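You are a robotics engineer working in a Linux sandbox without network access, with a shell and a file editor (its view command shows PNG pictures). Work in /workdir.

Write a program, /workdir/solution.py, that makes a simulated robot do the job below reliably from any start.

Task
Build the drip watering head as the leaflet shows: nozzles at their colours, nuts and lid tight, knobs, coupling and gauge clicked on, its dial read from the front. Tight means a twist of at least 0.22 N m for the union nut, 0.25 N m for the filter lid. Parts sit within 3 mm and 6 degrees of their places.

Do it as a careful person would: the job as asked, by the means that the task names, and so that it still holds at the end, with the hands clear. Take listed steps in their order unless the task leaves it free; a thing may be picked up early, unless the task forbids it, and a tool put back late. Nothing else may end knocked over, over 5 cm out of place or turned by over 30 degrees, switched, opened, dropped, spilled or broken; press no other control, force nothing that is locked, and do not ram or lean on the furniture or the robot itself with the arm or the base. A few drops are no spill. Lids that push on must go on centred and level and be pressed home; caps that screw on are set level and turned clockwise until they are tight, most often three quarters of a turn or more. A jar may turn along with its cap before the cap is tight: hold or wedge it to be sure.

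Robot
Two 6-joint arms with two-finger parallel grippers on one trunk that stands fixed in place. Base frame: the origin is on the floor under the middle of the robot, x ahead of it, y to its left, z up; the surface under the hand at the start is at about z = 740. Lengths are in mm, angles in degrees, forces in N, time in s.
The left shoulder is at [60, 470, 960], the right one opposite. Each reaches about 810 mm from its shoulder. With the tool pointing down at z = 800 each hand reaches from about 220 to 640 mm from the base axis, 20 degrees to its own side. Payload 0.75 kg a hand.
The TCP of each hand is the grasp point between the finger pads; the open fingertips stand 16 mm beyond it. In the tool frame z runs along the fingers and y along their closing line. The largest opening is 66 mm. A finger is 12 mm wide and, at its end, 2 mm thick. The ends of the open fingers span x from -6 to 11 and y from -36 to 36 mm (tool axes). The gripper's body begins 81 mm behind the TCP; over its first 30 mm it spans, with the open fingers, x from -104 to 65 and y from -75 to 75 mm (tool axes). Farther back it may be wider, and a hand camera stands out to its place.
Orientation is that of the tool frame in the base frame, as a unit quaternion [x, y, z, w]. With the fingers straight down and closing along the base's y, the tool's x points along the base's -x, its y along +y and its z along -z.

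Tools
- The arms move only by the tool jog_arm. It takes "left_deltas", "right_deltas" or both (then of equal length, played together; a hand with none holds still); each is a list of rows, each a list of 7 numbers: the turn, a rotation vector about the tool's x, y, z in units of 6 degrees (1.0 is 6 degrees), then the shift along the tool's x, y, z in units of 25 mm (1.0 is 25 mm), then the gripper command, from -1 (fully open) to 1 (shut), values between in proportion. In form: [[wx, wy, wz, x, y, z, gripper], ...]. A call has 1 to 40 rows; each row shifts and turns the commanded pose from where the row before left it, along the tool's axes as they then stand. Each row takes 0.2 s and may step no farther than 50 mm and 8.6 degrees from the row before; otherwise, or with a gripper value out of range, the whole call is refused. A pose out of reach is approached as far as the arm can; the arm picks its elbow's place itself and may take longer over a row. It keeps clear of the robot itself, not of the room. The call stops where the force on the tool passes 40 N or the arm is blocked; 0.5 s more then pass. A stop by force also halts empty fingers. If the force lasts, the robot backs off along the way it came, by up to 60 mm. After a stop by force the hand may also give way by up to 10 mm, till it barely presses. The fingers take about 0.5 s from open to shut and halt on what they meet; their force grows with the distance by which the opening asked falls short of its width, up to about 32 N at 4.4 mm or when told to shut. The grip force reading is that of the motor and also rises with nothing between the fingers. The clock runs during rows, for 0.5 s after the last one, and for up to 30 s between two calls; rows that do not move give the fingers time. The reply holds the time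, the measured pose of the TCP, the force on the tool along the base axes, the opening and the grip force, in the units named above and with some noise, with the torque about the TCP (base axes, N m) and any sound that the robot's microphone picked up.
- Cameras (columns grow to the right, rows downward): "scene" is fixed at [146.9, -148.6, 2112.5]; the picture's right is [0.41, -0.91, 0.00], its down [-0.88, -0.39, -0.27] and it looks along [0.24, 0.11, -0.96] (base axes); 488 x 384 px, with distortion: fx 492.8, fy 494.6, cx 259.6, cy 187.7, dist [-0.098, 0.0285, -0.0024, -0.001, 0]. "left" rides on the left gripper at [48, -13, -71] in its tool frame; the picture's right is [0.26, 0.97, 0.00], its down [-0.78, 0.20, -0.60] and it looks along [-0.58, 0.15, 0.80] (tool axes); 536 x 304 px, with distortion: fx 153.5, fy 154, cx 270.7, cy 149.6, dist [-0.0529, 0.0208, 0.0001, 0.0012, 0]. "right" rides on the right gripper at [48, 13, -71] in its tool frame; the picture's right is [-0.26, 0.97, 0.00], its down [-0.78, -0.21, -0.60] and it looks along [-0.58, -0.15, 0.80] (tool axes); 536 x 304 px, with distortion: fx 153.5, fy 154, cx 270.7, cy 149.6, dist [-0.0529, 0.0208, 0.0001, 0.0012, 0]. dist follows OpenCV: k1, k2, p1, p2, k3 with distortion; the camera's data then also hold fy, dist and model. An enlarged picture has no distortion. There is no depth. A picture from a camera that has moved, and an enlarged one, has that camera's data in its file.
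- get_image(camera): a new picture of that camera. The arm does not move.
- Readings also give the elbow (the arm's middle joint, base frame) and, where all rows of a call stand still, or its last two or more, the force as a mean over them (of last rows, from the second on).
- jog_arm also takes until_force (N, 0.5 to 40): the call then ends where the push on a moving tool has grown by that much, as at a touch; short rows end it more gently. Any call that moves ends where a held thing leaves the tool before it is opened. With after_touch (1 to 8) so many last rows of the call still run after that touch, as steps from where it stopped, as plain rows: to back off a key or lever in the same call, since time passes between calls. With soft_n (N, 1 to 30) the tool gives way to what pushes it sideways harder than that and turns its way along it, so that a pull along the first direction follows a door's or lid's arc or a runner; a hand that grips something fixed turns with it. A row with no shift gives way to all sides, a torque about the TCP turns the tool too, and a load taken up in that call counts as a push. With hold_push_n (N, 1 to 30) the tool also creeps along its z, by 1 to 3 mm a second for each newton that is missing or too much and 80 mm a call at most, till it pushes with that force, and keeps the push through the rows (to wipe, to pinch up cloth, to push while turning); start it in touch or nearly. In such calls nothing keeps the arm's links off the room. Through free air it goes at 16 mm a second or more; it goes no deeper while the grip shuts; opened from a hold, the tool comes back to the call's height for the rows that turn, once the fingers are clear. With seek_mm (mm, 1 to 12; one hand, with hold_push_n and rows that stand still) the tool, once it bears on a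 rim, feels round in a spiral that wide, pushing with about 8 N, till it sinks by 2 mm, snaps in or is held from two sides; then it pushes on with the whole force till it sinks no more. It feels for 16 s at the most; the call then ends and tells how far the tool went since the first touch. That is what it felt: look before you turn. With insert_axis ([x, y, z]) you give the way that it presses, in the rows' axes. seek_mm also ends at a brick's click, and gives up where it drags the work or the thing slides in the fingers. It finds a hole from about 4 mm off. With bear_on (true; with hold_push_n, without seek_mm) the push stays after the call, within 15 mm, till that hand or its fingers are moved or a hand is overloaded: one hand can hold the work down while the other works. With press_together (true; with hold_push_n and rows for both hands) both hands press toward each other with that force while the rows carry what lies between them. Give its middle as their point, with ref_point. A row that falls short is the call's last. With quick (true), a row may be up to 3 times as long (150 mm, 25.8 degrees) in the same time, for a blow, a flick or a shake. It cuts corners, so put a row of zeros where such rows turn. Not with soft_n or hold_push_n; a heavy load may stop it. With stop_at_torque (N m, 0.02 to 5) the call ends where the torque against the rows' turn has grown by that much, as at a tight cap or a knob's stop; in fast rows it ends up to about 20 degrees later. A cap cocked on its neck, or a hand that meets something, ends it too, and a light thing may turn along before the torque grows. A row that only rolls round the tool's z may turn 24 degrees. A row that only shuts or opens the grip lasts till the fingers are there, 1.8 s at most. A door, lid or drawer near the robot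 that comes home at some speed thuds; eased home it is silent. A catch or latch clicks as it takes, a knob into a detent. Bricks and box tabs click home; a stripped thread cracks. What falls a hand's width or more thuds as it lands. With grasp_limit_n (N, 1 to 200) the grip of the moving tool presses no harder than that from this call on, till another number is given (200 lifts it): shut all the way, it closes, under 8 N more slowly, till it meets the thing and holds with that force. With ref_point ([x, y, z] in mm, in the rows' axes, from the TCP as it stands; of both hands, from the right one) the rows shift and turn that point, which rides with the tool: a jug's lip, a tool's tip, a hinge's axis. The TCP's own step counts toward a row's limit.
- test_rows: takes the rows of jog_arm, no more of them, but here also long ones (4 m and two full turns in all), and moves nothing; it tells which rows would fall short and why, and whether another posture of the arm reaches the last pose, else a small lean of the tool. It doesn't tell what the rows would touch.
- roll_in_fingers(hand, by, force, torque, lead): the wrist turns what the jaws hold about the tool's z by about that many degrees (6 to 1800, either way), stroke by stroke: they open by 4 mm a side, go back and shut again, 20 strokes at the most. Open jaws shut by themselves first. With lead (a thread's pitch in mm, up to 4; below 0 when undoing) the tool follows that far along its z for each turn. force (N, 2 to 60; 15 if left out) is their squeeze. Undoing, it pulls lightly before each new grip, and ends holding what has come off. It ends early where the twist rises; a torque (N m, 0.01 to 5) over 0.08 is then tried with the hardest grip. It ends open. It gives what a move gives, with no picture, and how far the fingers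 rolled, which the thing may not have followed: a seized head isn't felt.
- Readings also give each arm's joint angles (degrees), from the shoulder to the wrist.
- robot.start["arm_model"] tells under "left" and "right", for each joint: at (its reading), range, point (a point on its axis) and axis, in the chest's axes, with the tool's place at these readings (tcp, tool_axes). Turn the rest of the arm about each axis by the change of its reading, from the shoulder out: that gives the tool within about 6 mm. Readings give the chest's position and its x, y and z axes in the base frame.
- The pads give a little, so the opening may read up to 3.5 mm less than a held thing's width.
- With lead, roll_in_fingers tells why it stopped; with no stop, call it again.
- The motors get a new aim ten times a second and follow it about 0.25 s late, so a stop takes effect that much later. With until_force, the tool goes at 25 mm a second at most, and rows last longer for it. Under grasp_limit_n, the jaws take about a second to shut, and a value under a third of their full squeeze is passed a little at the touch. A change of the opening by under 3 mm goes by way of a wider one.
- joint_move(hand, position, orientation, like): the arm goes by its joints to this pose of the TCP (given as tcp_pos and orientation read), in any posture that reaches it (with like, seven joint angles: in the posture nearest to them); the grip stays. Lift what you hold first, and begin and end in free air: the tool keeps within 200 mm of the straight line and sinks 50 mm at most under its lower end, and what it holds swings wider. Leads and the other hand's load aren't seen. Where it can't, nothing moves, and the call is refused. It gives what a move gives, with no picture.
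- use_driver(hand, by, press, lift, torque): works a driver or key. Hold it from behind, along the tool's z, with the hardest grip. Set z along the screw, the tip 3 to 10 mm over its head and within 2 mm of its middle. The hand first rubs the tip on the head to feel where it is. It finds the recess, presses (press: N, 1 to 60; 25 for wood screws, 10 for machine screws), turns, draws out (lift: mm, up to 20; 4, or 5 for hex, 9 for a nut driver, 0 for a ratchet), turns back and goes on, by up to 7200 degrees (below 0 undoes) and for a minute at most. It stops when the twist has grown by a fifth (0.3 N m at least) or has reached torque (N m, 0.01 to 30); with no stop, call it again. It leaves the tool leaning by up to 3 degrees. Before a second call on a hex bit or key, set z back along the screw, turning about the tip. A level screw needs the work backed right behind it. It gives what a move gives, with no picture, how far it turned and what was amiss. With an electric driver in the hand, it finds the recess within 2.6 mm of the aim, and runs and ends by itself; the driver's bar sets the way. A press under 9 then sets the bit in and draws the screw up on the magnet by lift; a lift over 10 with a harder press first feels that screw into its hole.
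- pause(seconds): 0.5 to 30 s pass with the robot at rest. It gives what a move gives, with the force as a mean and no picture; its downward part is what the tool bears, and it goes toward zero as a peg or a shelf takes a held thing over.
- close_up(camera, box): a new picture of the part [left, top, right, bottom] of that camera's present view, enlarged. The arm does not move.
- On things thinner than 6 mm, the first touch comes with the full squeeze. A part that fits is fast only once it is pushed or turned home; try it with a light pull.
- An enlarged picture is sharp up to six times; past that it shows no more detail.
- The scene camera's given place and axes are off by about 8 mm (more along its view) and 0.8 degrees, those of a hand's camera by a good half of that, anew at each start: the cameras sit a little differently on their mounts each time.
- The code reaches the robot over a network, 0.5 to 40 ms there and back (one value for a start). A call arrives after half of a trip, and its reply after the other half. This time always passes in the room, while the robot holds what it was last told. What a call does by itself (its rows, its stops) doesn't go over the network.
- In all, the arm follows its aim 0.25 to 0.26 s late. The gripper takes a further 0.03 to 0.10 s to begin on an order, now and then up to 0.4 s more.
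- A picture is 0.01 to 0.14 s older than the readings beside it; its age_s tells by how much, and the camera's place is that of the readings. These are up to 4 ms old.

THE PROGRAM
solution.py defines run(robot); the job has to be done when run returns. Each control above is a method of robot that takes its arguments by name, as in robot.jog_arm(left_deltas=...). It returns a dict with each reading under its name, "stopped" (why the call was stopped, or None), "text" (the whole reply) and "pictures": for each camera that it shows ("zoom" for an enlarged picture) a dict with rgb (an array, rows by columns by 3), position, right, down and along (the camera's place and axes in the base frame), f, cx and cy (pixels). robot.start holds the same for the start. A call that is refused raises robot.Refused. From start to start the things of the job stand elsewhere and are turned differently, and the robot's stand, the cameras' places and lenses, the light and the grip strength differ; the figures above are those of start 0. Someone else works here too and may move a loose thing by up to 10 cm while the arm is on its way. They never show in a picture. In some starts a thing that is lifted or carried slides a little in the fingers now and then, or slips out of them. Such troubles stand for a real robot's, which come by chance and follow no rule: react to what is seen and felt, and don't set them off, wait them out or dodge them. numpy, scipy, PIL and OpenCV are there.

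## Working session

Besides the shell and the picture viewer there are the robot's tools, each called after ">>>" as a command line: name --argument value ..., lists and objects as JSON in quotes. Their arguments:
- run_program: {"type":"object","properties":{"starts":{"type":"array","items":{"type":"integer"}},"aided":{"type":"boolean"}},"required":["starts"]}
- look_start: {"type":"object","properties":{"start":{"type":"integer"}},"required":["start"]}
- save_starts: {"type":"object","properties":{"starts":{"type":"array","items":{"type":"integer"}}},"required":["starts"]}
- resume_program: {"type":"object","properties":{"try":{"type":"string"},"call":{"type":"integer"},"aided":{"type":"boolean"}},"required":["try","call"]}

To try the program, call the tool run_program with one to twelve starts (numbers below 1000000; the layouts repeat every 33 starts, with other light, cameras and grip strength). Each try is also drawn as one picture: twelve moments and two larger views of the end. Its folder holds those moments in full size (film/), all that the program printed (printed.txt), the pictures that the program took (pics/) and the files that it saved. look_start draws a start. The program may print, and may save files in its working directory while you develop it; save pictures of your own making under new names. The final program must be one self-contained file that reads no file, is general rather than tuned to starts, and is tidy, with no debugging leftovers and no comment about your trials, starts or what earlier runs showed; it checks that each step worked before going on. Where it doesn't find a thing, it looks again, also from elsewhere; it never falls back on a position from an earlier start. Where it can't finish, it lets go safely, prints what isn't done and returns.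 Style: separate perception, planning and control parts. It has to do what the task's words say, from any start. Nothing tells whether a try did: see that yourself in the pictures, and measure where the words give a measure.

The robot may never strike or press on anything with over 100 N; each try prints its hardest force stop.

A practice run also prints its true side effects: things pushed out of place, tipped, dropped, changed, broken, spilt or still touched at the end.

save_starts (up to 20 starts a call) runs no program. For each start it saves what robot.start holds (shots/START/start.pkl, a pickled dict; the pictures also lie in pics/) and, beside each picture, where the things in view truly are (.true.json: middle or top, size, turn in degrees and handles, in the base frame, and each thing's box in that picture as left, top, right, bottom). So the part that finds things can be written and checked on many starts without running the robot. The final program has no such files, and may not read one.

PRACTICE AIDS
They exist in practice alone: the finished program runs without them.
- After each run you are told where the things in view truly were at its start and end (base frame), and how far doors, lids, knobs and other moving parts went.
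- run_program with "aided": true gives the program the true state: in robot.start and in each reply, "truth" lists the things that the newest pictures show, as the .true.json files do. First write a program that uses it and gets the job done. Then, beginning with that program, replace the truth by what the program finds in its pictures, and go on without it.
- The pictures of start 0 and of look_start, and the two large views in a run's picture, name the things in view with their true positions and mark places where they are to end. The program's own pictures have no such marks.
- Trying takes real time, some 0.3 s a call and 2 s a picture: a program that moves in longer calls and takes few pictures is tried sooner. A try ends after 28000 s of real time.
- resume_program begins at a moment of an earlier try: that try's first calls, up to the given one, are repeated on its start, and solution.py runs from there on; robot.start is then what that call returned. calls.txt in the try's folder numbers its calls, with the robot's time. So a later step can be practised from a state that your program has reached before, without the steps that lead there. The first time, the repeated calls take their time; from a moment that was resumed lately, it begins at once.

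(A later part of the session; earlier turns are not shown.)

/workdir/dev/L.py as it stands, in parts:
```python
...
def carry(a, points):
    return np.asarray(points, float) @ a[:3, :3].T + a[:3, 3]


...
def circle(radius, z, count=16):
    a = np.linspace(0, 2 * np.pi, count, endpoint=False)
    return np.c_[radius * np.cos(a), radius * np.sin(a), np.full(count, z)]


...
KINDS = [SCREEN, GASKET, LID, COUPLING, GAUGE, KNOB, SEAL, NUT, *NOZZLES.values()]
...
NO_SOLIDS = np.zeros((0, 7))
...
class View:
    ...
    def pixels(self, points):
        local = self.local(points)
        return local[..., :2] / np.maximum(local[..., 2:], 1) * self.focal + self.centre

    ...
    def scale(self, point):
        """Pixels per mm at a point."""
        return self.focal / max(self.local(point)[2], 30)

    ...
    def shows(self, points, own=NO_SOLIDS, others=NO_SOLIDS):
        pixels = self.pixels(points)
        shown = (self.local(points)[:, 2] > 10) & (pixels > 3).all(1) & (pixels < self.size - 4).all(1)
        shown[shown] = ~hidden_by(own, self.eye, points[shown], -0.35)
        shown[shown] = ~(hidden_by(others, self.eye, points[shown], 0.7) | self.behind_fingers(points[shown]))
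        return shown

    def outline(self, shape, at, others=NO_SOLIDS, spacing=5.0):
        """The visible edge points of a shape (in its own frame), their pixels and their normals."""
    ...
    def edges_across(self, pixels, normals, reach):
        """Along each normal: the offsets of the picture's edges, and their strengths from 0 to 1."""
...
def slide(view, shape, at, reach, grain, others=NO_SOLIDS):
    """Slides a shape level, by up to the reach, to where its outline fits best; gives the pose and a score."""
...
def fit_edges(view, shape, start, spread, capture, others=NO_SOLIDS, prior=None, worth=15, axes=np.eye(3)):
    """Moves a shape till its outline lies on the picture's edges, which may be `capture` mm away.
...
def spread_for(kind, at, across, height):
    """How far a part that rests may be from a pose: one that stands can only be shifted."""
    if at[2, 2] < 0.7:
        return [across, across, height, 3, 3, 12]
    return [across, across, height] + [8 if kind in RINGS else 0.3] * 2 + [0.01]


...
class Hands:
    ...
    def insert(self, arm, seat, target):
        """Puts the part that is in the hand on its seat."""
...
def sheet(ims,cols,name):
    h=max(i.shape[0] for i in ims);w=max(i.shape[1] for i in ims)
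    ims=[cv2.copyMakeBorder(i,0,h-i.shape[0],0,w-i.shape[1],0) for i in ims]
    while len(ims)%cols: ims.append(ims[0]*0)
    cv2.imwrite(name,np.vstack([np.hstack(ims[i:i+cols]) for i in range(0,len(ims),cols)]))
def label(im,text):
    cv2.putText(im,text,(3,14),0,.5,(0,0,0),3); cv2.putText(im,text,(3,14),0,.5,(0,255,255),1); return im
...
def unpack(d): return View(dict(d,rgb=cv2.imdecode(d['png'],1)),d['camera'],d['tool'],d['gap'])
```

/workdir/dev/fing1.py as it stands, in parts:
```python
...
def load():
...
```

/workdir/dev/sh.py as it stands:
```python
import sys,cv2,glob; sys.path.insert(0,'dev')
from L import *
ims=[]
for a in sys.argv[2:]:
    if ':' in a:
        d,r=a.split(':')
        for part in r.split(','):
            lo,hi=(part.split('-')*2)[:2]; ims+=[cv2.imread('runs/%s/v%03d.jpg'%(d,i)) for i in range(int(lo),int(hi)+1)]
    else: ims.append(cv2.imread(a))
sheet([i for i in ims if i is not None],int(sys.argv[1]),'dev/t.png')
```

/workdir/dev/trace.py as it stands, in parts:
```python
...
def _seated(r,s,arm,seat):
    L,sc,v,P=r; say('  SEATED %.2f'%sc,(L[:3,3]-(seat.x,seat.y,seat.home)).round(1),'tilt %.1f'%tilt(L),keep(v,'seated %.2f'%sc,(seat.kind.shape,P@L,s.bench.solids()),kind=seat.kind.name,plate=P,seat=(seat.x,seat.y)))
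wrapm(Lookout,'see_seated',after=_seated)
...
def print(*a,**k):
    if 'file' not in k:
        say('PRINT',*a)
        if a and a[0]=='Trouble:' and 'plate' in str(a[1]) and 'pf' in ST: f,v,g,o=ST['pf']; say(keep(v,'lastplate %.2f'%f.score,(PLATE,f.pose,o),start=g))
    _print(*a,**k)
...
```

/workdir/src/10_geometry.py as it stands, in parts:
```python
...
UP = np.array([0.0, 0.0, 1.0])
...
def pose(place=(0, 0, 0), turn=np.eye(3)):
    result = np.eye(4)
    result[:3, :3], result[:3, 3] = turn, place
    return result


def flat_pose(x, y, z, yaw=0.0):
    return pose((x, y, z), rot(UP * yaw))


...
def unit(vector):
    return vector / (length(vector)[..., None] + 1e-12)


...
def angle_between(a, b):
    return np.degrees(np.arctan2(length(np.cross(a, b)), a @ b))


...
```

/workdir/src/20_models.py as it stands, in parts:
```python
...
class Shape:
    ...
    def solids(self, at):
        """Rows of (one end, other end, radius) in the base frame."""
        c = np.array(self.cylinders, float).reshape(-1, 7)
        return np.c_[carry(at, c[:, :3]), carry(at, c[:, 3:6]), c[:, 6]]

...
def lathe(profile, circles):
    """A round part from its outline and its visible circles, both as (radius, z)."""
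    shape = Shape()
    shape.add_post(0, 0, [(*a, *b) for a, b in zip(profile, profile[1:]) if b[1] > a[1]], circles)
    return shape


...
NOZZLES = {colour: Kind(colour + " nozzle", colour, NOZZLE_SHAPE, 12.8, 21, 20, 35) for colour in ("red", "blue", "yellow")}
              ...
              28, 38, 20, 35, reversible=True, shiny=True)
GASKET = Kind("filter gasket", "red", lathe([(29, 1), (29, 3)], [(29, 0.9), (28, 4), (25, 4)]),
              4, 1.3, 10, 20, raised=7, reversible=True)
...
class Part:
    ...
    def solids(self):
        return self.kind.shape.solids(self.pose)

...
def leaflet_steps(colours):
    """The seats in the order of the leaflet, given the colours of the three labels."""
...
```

View /workdir/dev/t.png

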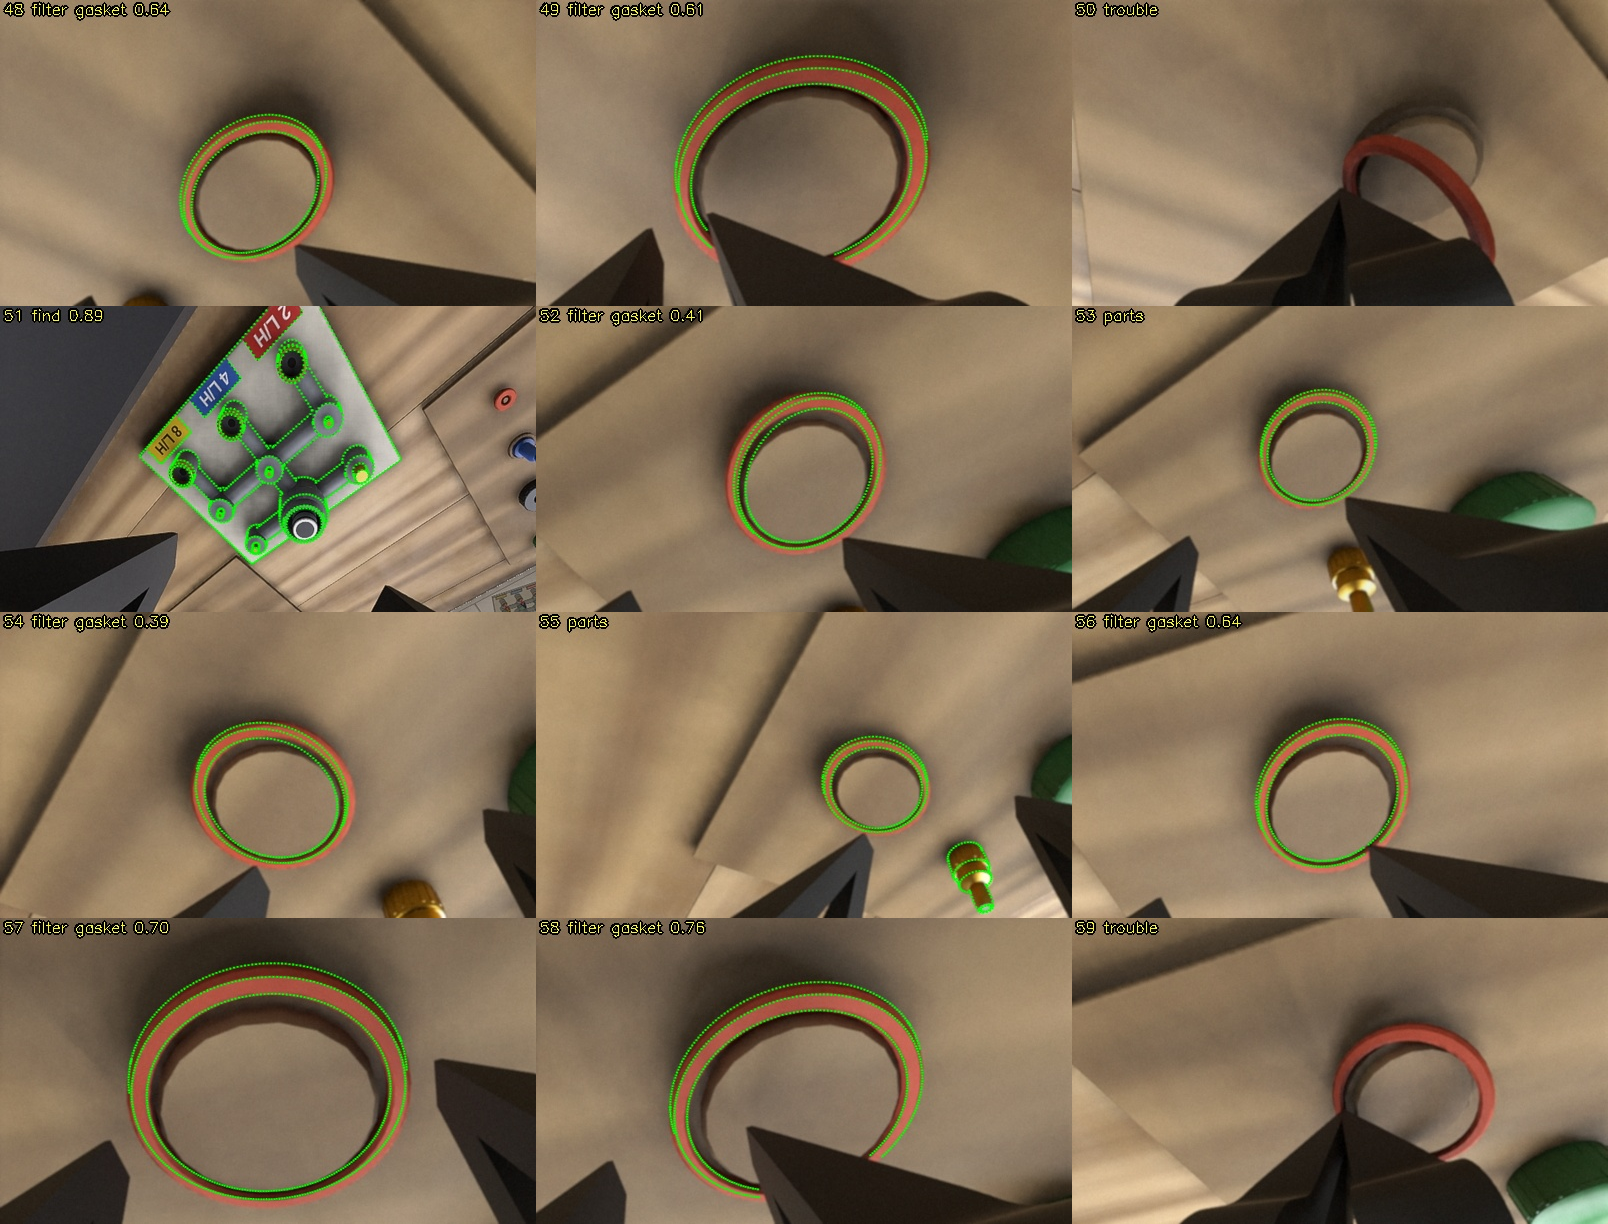

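```bash
cd /workdir && python3 dev/sh.py 3 029_start0:87,89,149-153,156-160; awk '$1>880 && $1<993' runs/029_start0/log.txt | grep -v "roll \|  plate" | cut -c1-220
```

```text
 888.1   part valve knob 0.76 at [654.6 244.  746.1] tilt 1 d [-1.  -1.8 -2.8] v149
 890.3   part valve knob 0.08 at [646.5 236.  744.7] tilt 1 d [-8.  -8.1 -1.4] v150
 890.3 PRINT Trouble: the valve knob is not seen any more
 890.3 RECOVER
 890.3    left [649. 255. 777.] 46.1 v151
 901.1 find_plate 0.85 536 [317.  39. 741.] v152
 901.1 ===== valve knob -78.0 call 558 real 1057
 901.1  approach valve knob [654. 244. 756.] left pitch 20 cost 2.1 to [325. 116. 791.]
 906.2   part valve knob 0.75 at [663.6 224.4 746.6] tilt 1 d [  9.  -19.7   0.6] v153
 906.2  approach valve knob [663. 225. 757.] left pitch 25 cost 3.0 to [325. 116. 791.]
 908.3   part valve knob 0.80 at [662.2 224.5 748.7] tilt 1 d [-1.3  0.1  2.1] v154
 910.1   part valve knob 0.79 at [663.  224.2 747.3] tilt 1 d [ 0.8 -0.3 -1.4] v155
 913.0   sunk [-1.8  1.4  0.4  0.4  0.4 -0. ]
 914.5   closed 27.0 31.8
 917.6   held 0.78 129 change [-2.4  0.9  2.5 -3.5 -0.1  1.6] gap 27.0 v156
 917.6  insert -78.0
 923.4   held 0.71 65 change [ 2.4  0.2 -3.6 -0.3  6.3 -0.3] gap 27.0 v157
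 923.4 PRINT Trouble: the left hand cannot reach [323. 113. 831.]
 923.4 RECOVER
 923.4    left [340.  70. 855.] 27.0 v159
 929.4  put_down
 933.4   held 0.73 142 change [-1.  -0.5  1.7  1.3 -1.8 -0.6] gap 27.0 v160
 935.4   settle [ 0.  -3.   0.7  0.4 -0.  -0.1]
 947.8 find_plate 0.87 545 [316.  40. 740.] v161
 947.8 ===== valve knob -78.0 call 589 real 1110
 947.8  approach valve knob [495.  40. 750.] left pitch 20 cost 3.9 to [324. 117. 791.]
 952.3   part valve knob 0.75 at [495.   43.7 741.4] tilt 1 d [0.  3.6 1.9] v162
 954.3   part valve knob 0.87 at [494.6  43.5 740.6] tilt 1 d [-0.4 -0.2 -0.9] v163
 958.4   sunk [-0.  -0.3 -0.4 -0.3 -0.  -0.5]
 959.3   closed 27.0 32.4
 962.4   held 0.70 132 change [-3.3  0.6  3.6 -2.6 -1.7  1. ] gap 27.0 v164
 962.4  insert -78.0
 967.1   held 0.75 71 change [-0.2  0.1  0.1  0.8 -1.3 -0.2] gap 27.0 v165
 969.4   held 0.79 81 change [ 0.  -0.   0.  -1.1  1.   0.3] gap 27.0 v167
 992.8    ! jog_arm  ['heard: snap']
 992.8   lower True 62.3(0.2,-0.8) 59.4(-0.8,-1.0) 55.8(-1.9,-0.8) 55.5(-0.6,-0.6) 54.4(0.4,0.5)F3 54.3(0.6,0.5)F3 53.8(0.5,0.5)F6 49.4(-3.2,0.2)F9 47.7(-2.6,0.1)F6 47.4(-2.2,0.1)F6 47.0(-2.1,0.1)F9 46.3(-1.7,-0.2)F12 44
```

View /workdir/dev/t.png

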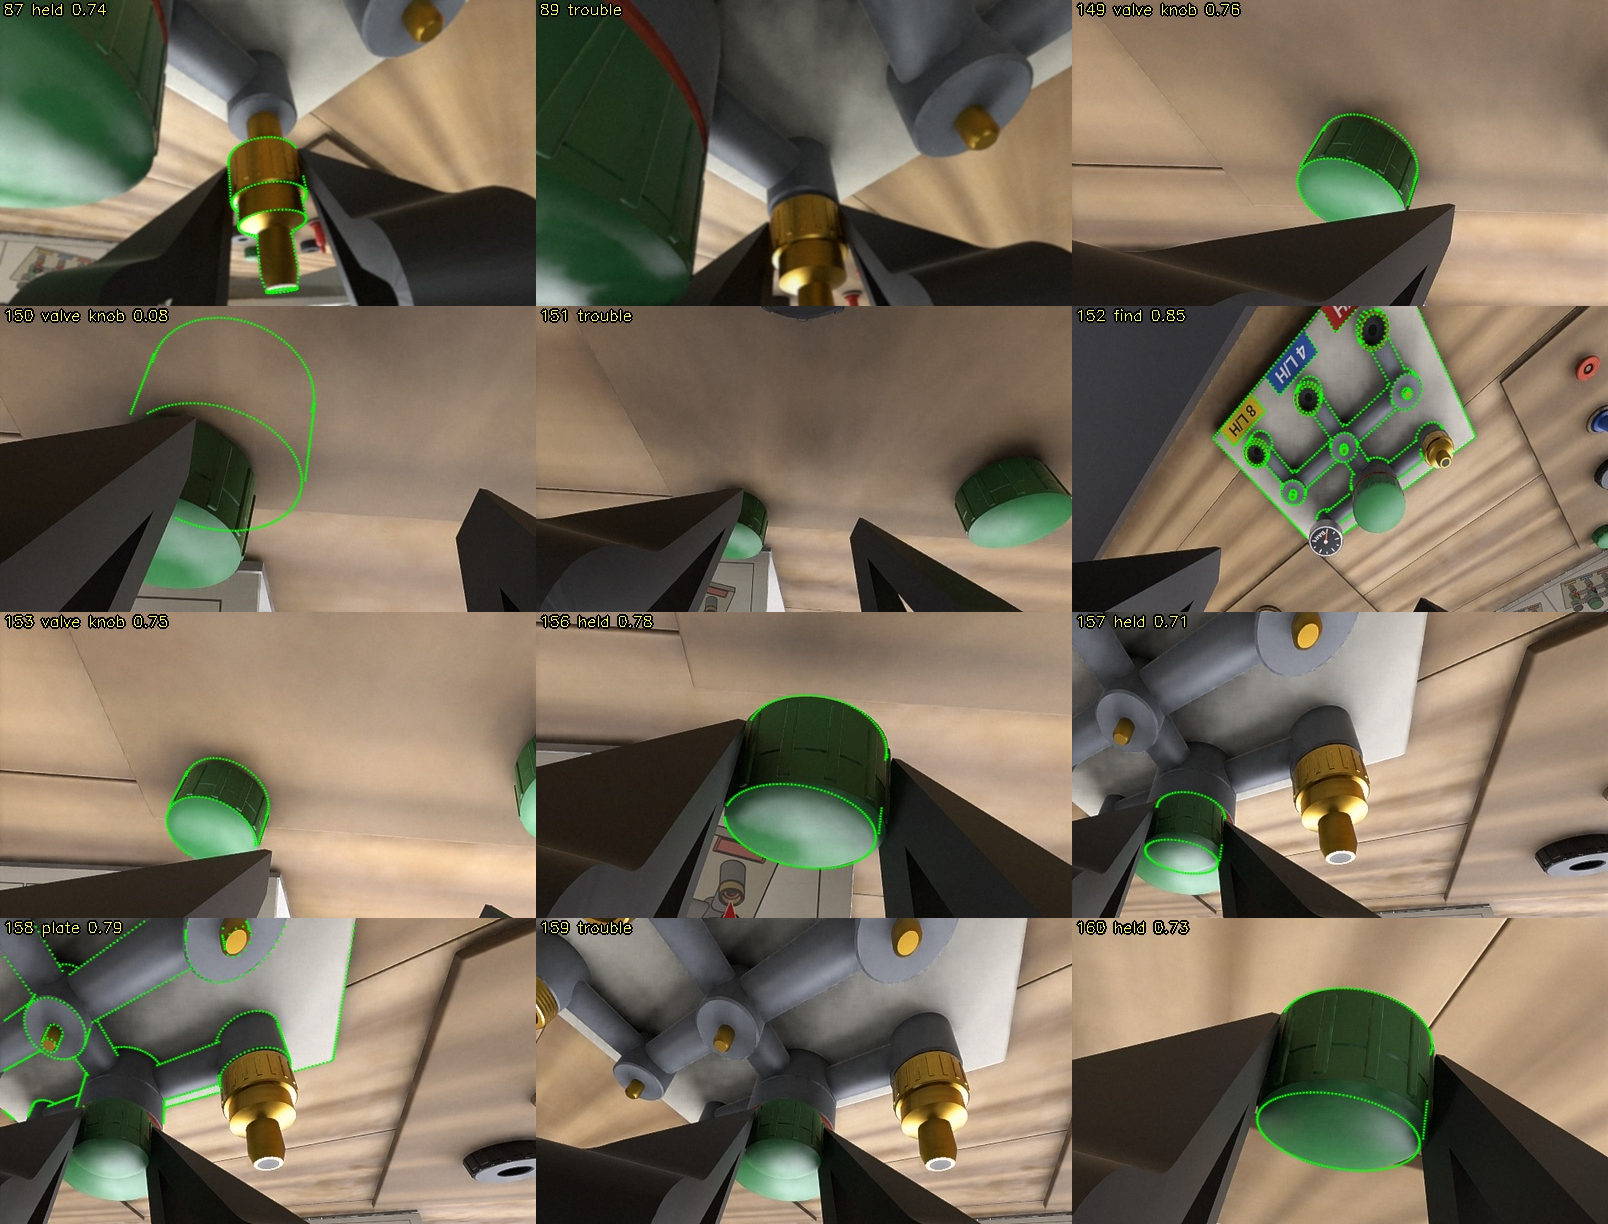

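```bash
cd /workdir && cat > dev/vv.py <<'E'
import sys; sys.path.insert(0,'dev')
from L import *
KN={k.name:k for k in KINDS}
_c={}
def views(run):
    if run not in _c: _c[run]=pickle.load(open('runs/%s/views.pkl'%run,'rb'))
    return _c[run]
def getv(run,n):
    d=views(run)[n-1]; return unpack(d),d
def crop(v,pts,size=520,shape=None,at=None,others=NO_SOLIDS):
    p=v.pixels(pts); c=(p.min(0)+p.max(0))/2; h=(p.max(0)-p.min(0)).max()/2*1.15; s=size/2/h
    M=np.array([[s,0,size/2-s*c[0]],[0,s,size/2-s*c[1]]]); im=cv2.warpAffine(np.ascontiguousarray(v.rgb[:,:,::-1]),M,(size,size),flags=cv2.INTER_CUBIC)
    im=(255*(im/255.)**0.7).astype(np.uint8)
    if shape:
        for q in v.outline(shape,at,others,7)[1]: cv2.circle(im,tuple(np.round((M@[*q,1])*16).astype(int)),14,(255,0,255),-1,cv2.LINE_AA,4)
    return im
if __name__=='__main__':
    ims=[]
    for a in sys.argv[2:]:
        run,ns=a.split(':')
        for n in ns.split(','):
            v,d=getv(run,int(n)); k=KN[d['kind']]; at=d['things'][0][0]
            ims.append(label(crop(v,carry(at,k.hull),520,k.shape,at),n+' '+d['tag']))
    sheet(ims,int(sys.argv[1]),'dev/t.png')
E
grep "held" runs/029_start11/log.txt | awk '{print $3,$NF}' | tr '\n' ' '; python3 dev/vv.py 3 029_start0:160,182,192,234,252,84
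```

```text
0.89 v35 0.92 v36 0.91 v38 0.92 v45 0.89 v46 0.86 v53 0.85 v54 0.87 v56 0.82 v62 0.78 v63 0.69 v66 0.76 v67 0.79 v69 0.82 v77 0.76 v78 0.68 v81 0.79 v82 0.81 v84 0.87 v91 0.78 v92 0.81 v94 0.80 v100 0.71 v101 0.70 v103 0.78 v109 0.80 v110 0.70 v112 0.77 v118 0.80 v119 0.73 v121 0.66 v123 0.92 v130 0.87 v131 0.90 v133 0.95 v140 0.89 v141 0.89 v143 0.83 v145 0.93 v152 0.89 v153 0.85 v155 0.89 v161 0.89 v162 0.88 v164 0.91 v170 0.96 v171 0.89 v173 0.95 v179 0.90 v180 0.78 v182 0.99 v188 0.89 v189 0.92 v191 0.99 v199 0.94 v200 0.93 v202 0.94 v210 0.90 v211 0.89 v213 
```

View /workdir/dev/t.png

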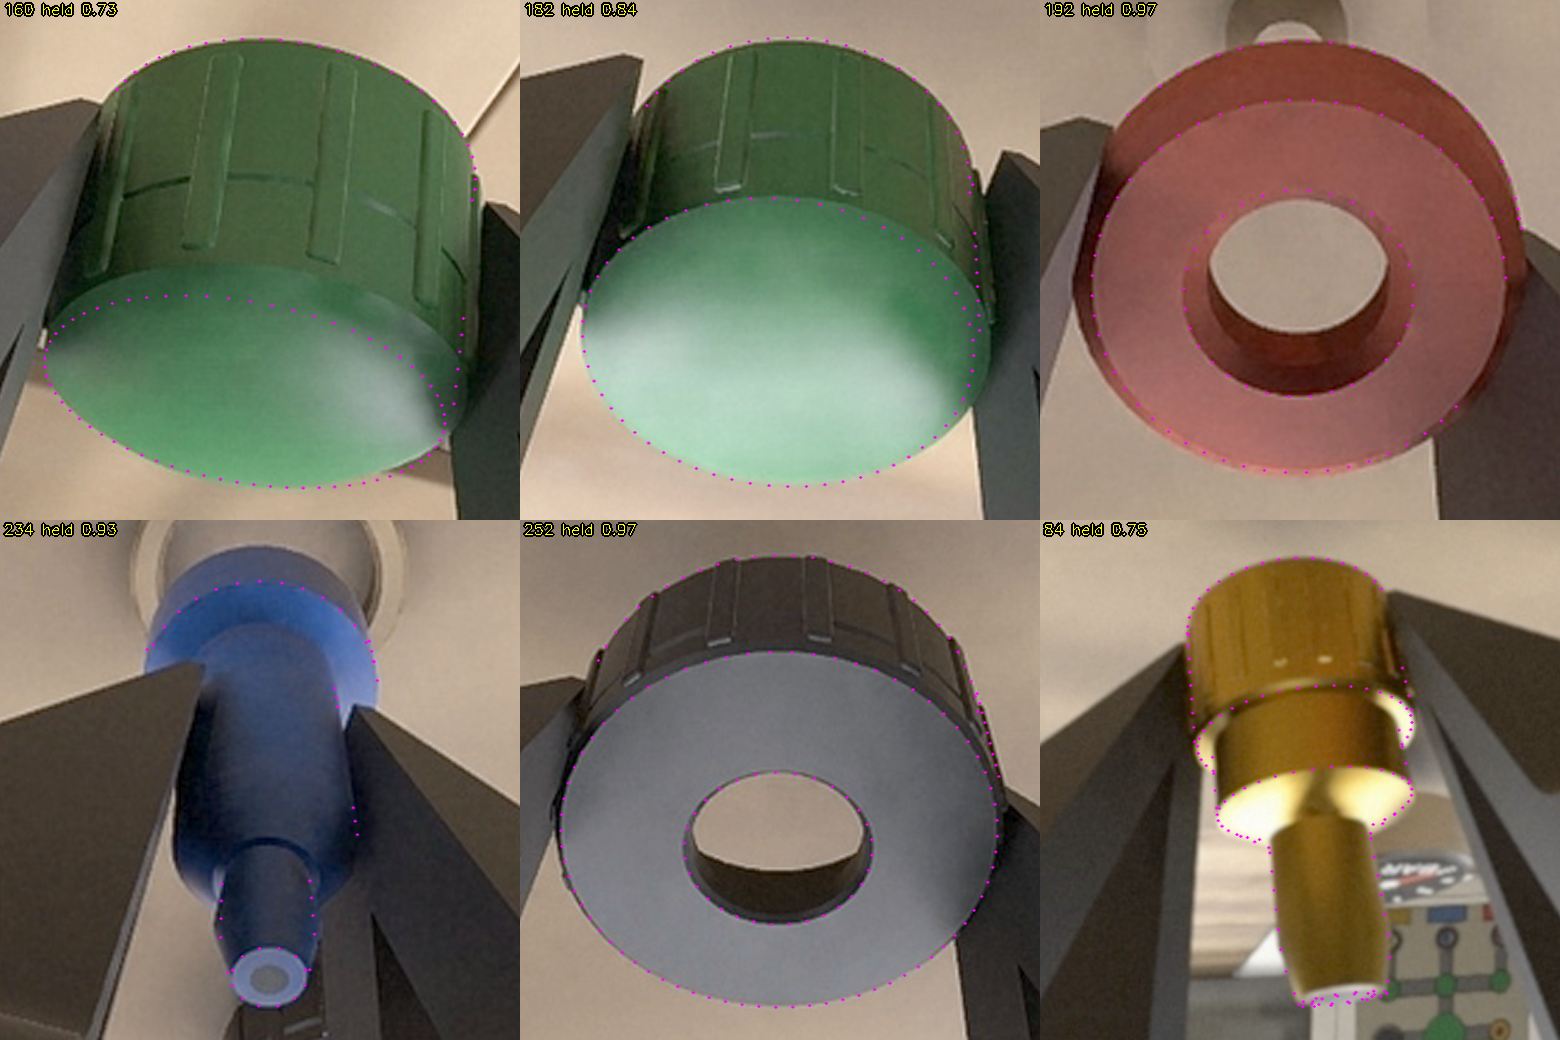

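```bash
cd /workdir && cat > dev/m1.py <<'E'
import sys; sys.path.insert(0,'dev')
from vv import *
from scipy.optimize import minimize
runs=sys.argv[1:]
HOME={s.kind.name:s.home for s in leaflet_steps(list(NOZZLES))}
data={}
for run in runs:
    for n,d in enumerate(views(run),1):
        if d['tag'].startswith('seated'):
            k=KN[d['kind']]; at=d['plate']@flat_pose(*d['seat'],HOME[k.name])
            data.setdefault(k.name.split()[-1],[]).append((unpack(d),at,k,d['things'][0][1]))
for name,items in data.items():
    if name in('seal','gasket','screen'): continue
    k=items[0][2]; print(name,len(items))
    for (_,_,z,r) in k.shape.circles:
        # linear least squares on nearest edges, iterated
        p=np.array([r,z]); vis=[]
        for v,at,k,o in items:
            a=np.linspace(0,2*np.pi,90,endpoint=False); P=np.c_[r*np.cos(a),r*np.sin(a),z+0*a]
            vis.append(a[v.shows(carry(at,P),k.shape.solids(at),o)])
        def score(p,s):
            t=0;n=0
            for (v,at,k,o),a in zip(items,vis):
                if len(a)<3: continue
                P=np.c_[p[0]*np.cos(a),p[0]*np.sin(a),p[1]+0*a]; px=v.pixels(carry(at,P)); al=unit(v.pixels(carry(at,P+.1*np.c_[-np.sin(a),np.cos(a),0*a]))-px)
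                w,st=v.edges_across(px,al[:,::-1]*(1,-1),5); t+=((st>0)*np.exp(-.5*(w/v.scale(at[:3,3])/s)**2)).max(1).sum(); n+=len(a)
            return t/max(n,1)
        grid=[(score(p+(dr,dz),.4),dr,dz) for dr in np.arange(-1,1.1,.25) for dz in np.arange(-4,3,.5)]
        _,dr,dz=max(grid); q=minimize(lambda x:-score(x,.3),p+(dr,dz),method='Nelder-Mead',options=dict(initial_simplex=p+(dr,dz)+np.array([[0,0],[.2,0],[0,.3]]),xatol=.02,fatol=1e-3)).x
        print('   ',(r,z),'%.2f'%score(p,.3),'->',q.round(2),'%.2f'%score(q,.3))
E
export OMP_NUM_THREADS=1 OPENBLAS_NUM_THREADS=1; time python3 dev/m1.py 029_start0 029_start11; python3 dev/vv.py 3 029_start11:62,74,91,97,77,35
```

```text
lid 2
    (28.7, 0.5) 0.43 -> [29.18 -2.94] 0.70
    (28.4, 30) 0.38 -> [28.63 28.85] 0.57
coupling 2
    (14.5, 0.5) 0.38 -> [15.95  3.66] 0.56
    (14.3, 19.5) 0.26 -> [15.05 20.5 ] 0.55
    (12.4, 29) 0.30 -> [12.54 30.36] 0.51
    (5, 52) 0.40 -> [ 4.41 51.14] 0.58
    (3.6, 52) 0.43 -> [ 4.4  51.16] 0.58
gauge 2
    (11, 0.3) 0.00 -> [12.   2.8] 0.00
    (21.7, 16) 0.24 -> [20.73 12.94] 0.38
    (21.1, 32) 0.36 -> [20.24 32.19] 0.57
    (19.6, 32) 0.29 -> [20.24 32.19] 0.57
knob 6
    (13.7, 0.7) 0.21 -> [14.24 -1.77] 0.76
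    (13.45, 20) 0.17 -> [14.05 16.92] 0.83
nozzle 6
    (10, 6.8) 0.57 -> [11.03  5.79] 0.75
    (2.2, 46) 0.20 -> [ 0.97 43.9 ] 0.49
nut 6
    (17.6, 0.5) 0.21 -> [18.07 -1.23] 0.61
    (17.05, 16) 0.31 -> [17.74 14.14] 0.59
    (7.4, 16) 0.46 -> [ 7.27 13.28] 0.65
real	0m2.867s
user	0m2.723s
sys	0m0.101s
```

View /workdir/dev/t.png

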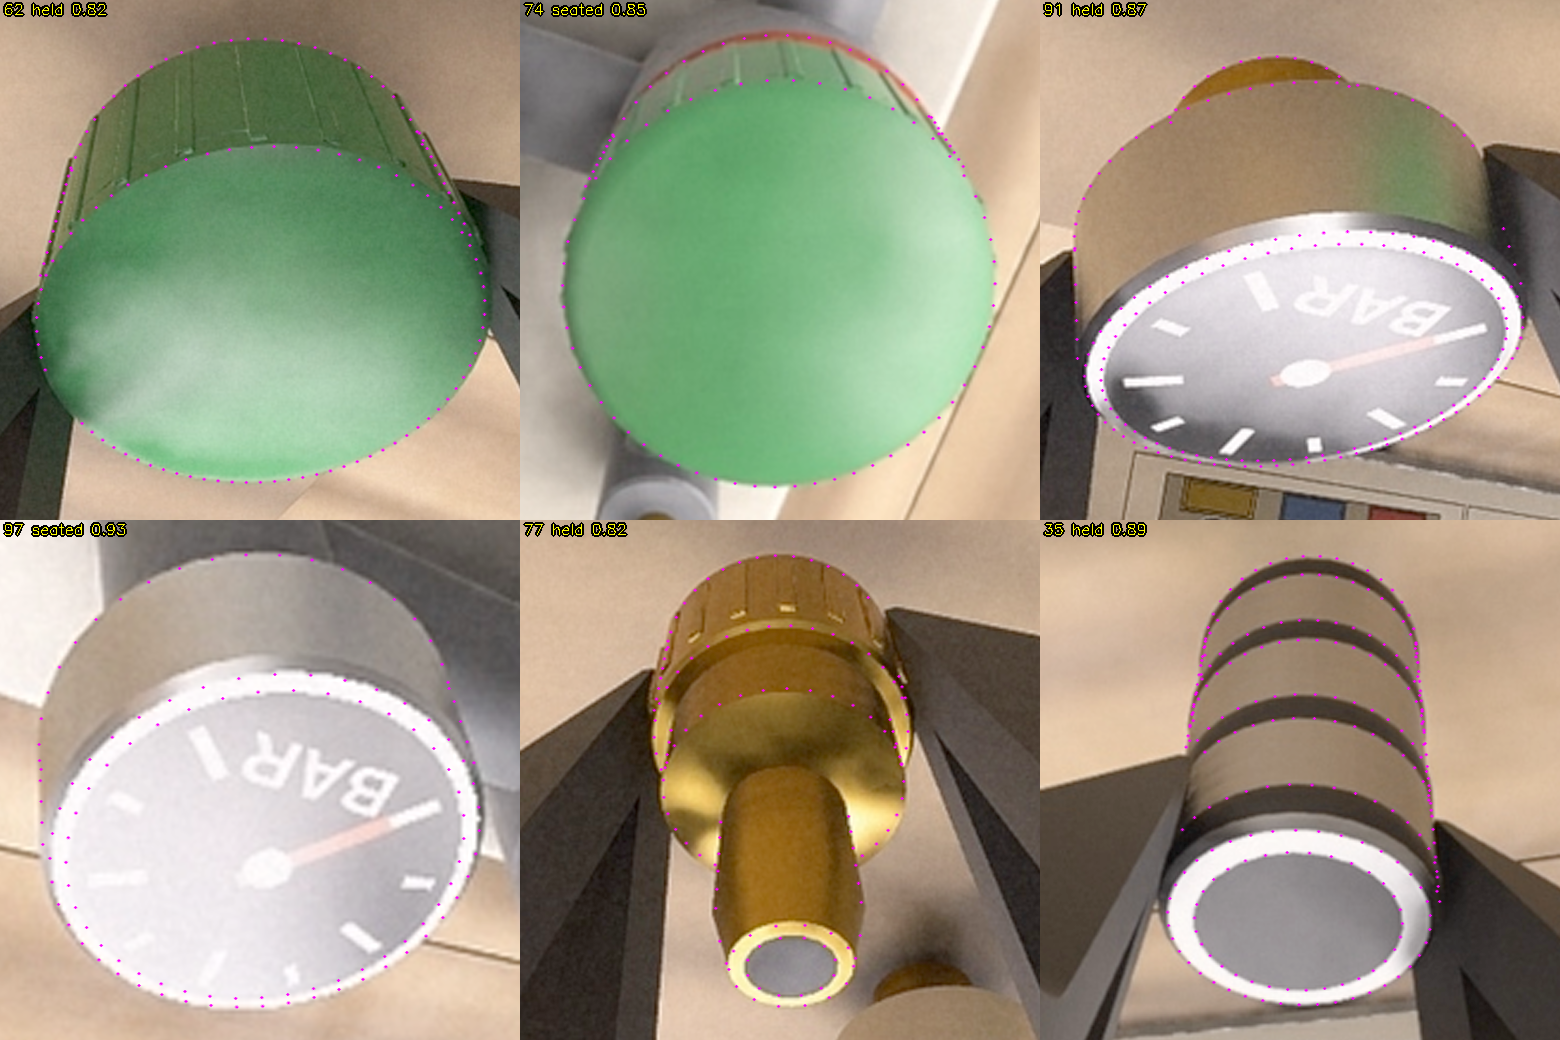

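```bash
cd /workdir && cat > dev/g1.py <<'E'
import sys,copy; sys.path.insert(0,'dev')
from vv import *
def redness(view):
    logs=np.log(view.smooth+10); red=logs[...,:1]-logs[...,1:2]; base=max(np.median(red),0.2)+0.1
    t=copy.copy(view); t.smooth=np.repeat(150*(red-base).clip(0,0.3),3,2).astype(np.float32); t.maps={}; t.grain=2.0
    return t
ims=[]
for run in sys.argv[1:]:
  for n,d in enumerate(views(run),1):
    if d['tag'].startswith('filter gasket'):
        v=unpack(d); k=KN[d['kind']]; at,o=d['things'][0]; t=redness(v); st=d['start']
        band=lathe([],[(29,2),(25,2)]); band.cylinders=[]
        s,_=slide(t,k.shape,st,20,0.7,o)
        f1=fit_edges(t,k.shape,s,spread_for(k,s,8,6),4,o)
        f=fit_edges(v,k.shape,f1.pose,spread_for(k,s,8,6),1,o)
        print(run,n,d['tag'],'tilt %.1f'%angle_between(at[:3,2],UP),at[:3,3].round(1),'| %.2f %.1f'%(f1.score,angle_between(f1.pose[:3,2],UP)),f1.pose[:3,3].round(1),'| %.2f %.1f'%(f.score,angle_between(f.pose[:3,2],UP)),f.pose[:3,3].round(1))
        ims.append(label(crop(v,carry(f.pose,k.hull),400,k.shape,f.pose),str(n)))
        if n in(49,57): t.rgb=(t.smooth*5).astype(np.uint8); ims.append(crop(t,carry(f.pose,k.hull),400,k.shape,f1.pose))
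sheet(ims[:16],4,'dev/t.png')
E
python3 dev/g1.py 029_start0 029_start11
```

```text
029_start0 48 filter gasket 0.64 tilt 7.9 [ 445.3 -255.8  754.8] | 0.42 2.7 [ 442.8 -257.4  759.8] | 0.55 3.4 [ 445.2 -255.7  756. ]
029_start0 49 filter gasket 0.61 tilt 3.3 [ 444.5 -254.6  755.6] | 0.36 3.0 [ 444.3 -254.9  759. ] | 0.86 0.8 [ 444.7 -254.9  758.3]
029_start0 52 filter gasket 0.41 tilt 9.9 [ 443.2 -249.8  750.3] | 0.44 2.0 [ 439.3 -251.5  759.8] | 0.74 4.4 [ 440.5 -251.   757.4]
029_start0 54 filter gasket 0.39 tilt 9.7 [ 440.8 -254.1  749.9] | 0.49 2.6 [ 438.9 -250.   760. ] | 0.65 4.1 [ 440.  -250.9  757.2]
029_start0 56 filter gasket 0.64 tilt 1.0 [ 440.5 -251.2  754.1] | 0.43 1.4 [ 439.2 -251.8  759.6] | 0.74 4.9 [ 440.6 -251.4  756.9]
029_start0 57 filter gasket 0.70 tilt 1.1 [ 440.4 -250.6  756. ] | 0.31 5.5 [ 440.2 -250.6  759.1] | 0.60 5.6 [ 440.  -250.4  759.1]
029_start0 58 filter gasket 0.76 tilt 2.7 [ 442.  -253.1  757.1] | 0.40 2.1 [ 441.6 -253.6  758.8] | 0.92 0.9 [ 441.7 -253.5  758.3]
029_start0 61 filter gasket 0.70 tilt 14.0 [ 441.7 -251.4  756.8] | 0.45 14.3 [ 440.2 -251.4  758.7] | 0.70 13.6 [ 441.8 -251.3  756.7]
029_start0 62 filter gasket 0.74 tilt 13.7 [ 441.7 -251.2  756.6] | 0.48 14.9 [ 440.5 -250.4  759.1] | 0.70 13.7 [ 441.8 -251.3  756.3]
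029_start0 63 filter gasket 0.73 tilt 15.7 [ 442.8 -250.1  755.5] | 0.46 14.2 [ 441.9 -250.2  757.9] | 0.88 13.6 [ 442.1 -250.3  757.7]
029_start11 42 filter gasket 0.70 tilt 4.6 [ 434.1 -206.3  753. ] | 0.44 3.2 [ 432.4 -208.5  761.3] | 0.86 2.3 [ 434.5 -207.1  757.7]
029_start11 43 filter gasket 0.54 tilt 6.6 [ 433.8 -207.1  755.8] | 0.43 1.5 [ 434.  -207.6  759.3] | 0.85 1.6 [ 434.2 -207.4  759.2]
029_start11 44 filter gasket 0.68 tilt 2.9 [ 432.2 -206.4  756.7] | 0.32 12.5 [ 432.7 -206.6  760.3] | 0.54 13.4 [ 432.1 -206.7  759.9]
029_start11 49 filter gasket 0.68 tilt 7.5 [256.  -83.2 743.1] | 0.51 2.2 [255.1 -83.7 746.8] | 0.78 0.7 [256.3 -84.6 743.5]
029_start11 50 filter gasket 0.70 tilt 5.4 [255.6 -83.9 741. ] | 0.50 2.3 [254.1 -84.1 745. ] | 0.83 0.2 [255.2 -84.3 743. ]
029_start11 51 filter gasket 0.70 tilt 2.8 [254.8 -84.7 742.9] | 0.42 1.4 [253.9 -85.2 744.5] | 0.92 0.2 [254.6 -85.  744. ]
029_start11 52 filter gasket 0.72 tilt 3.2 [254.6 -83.6 742.6] | 0.48 1.4 [254.2 -83.8 744.1] | 0.85 0.6 [254.5 -83.8 743.8]
```

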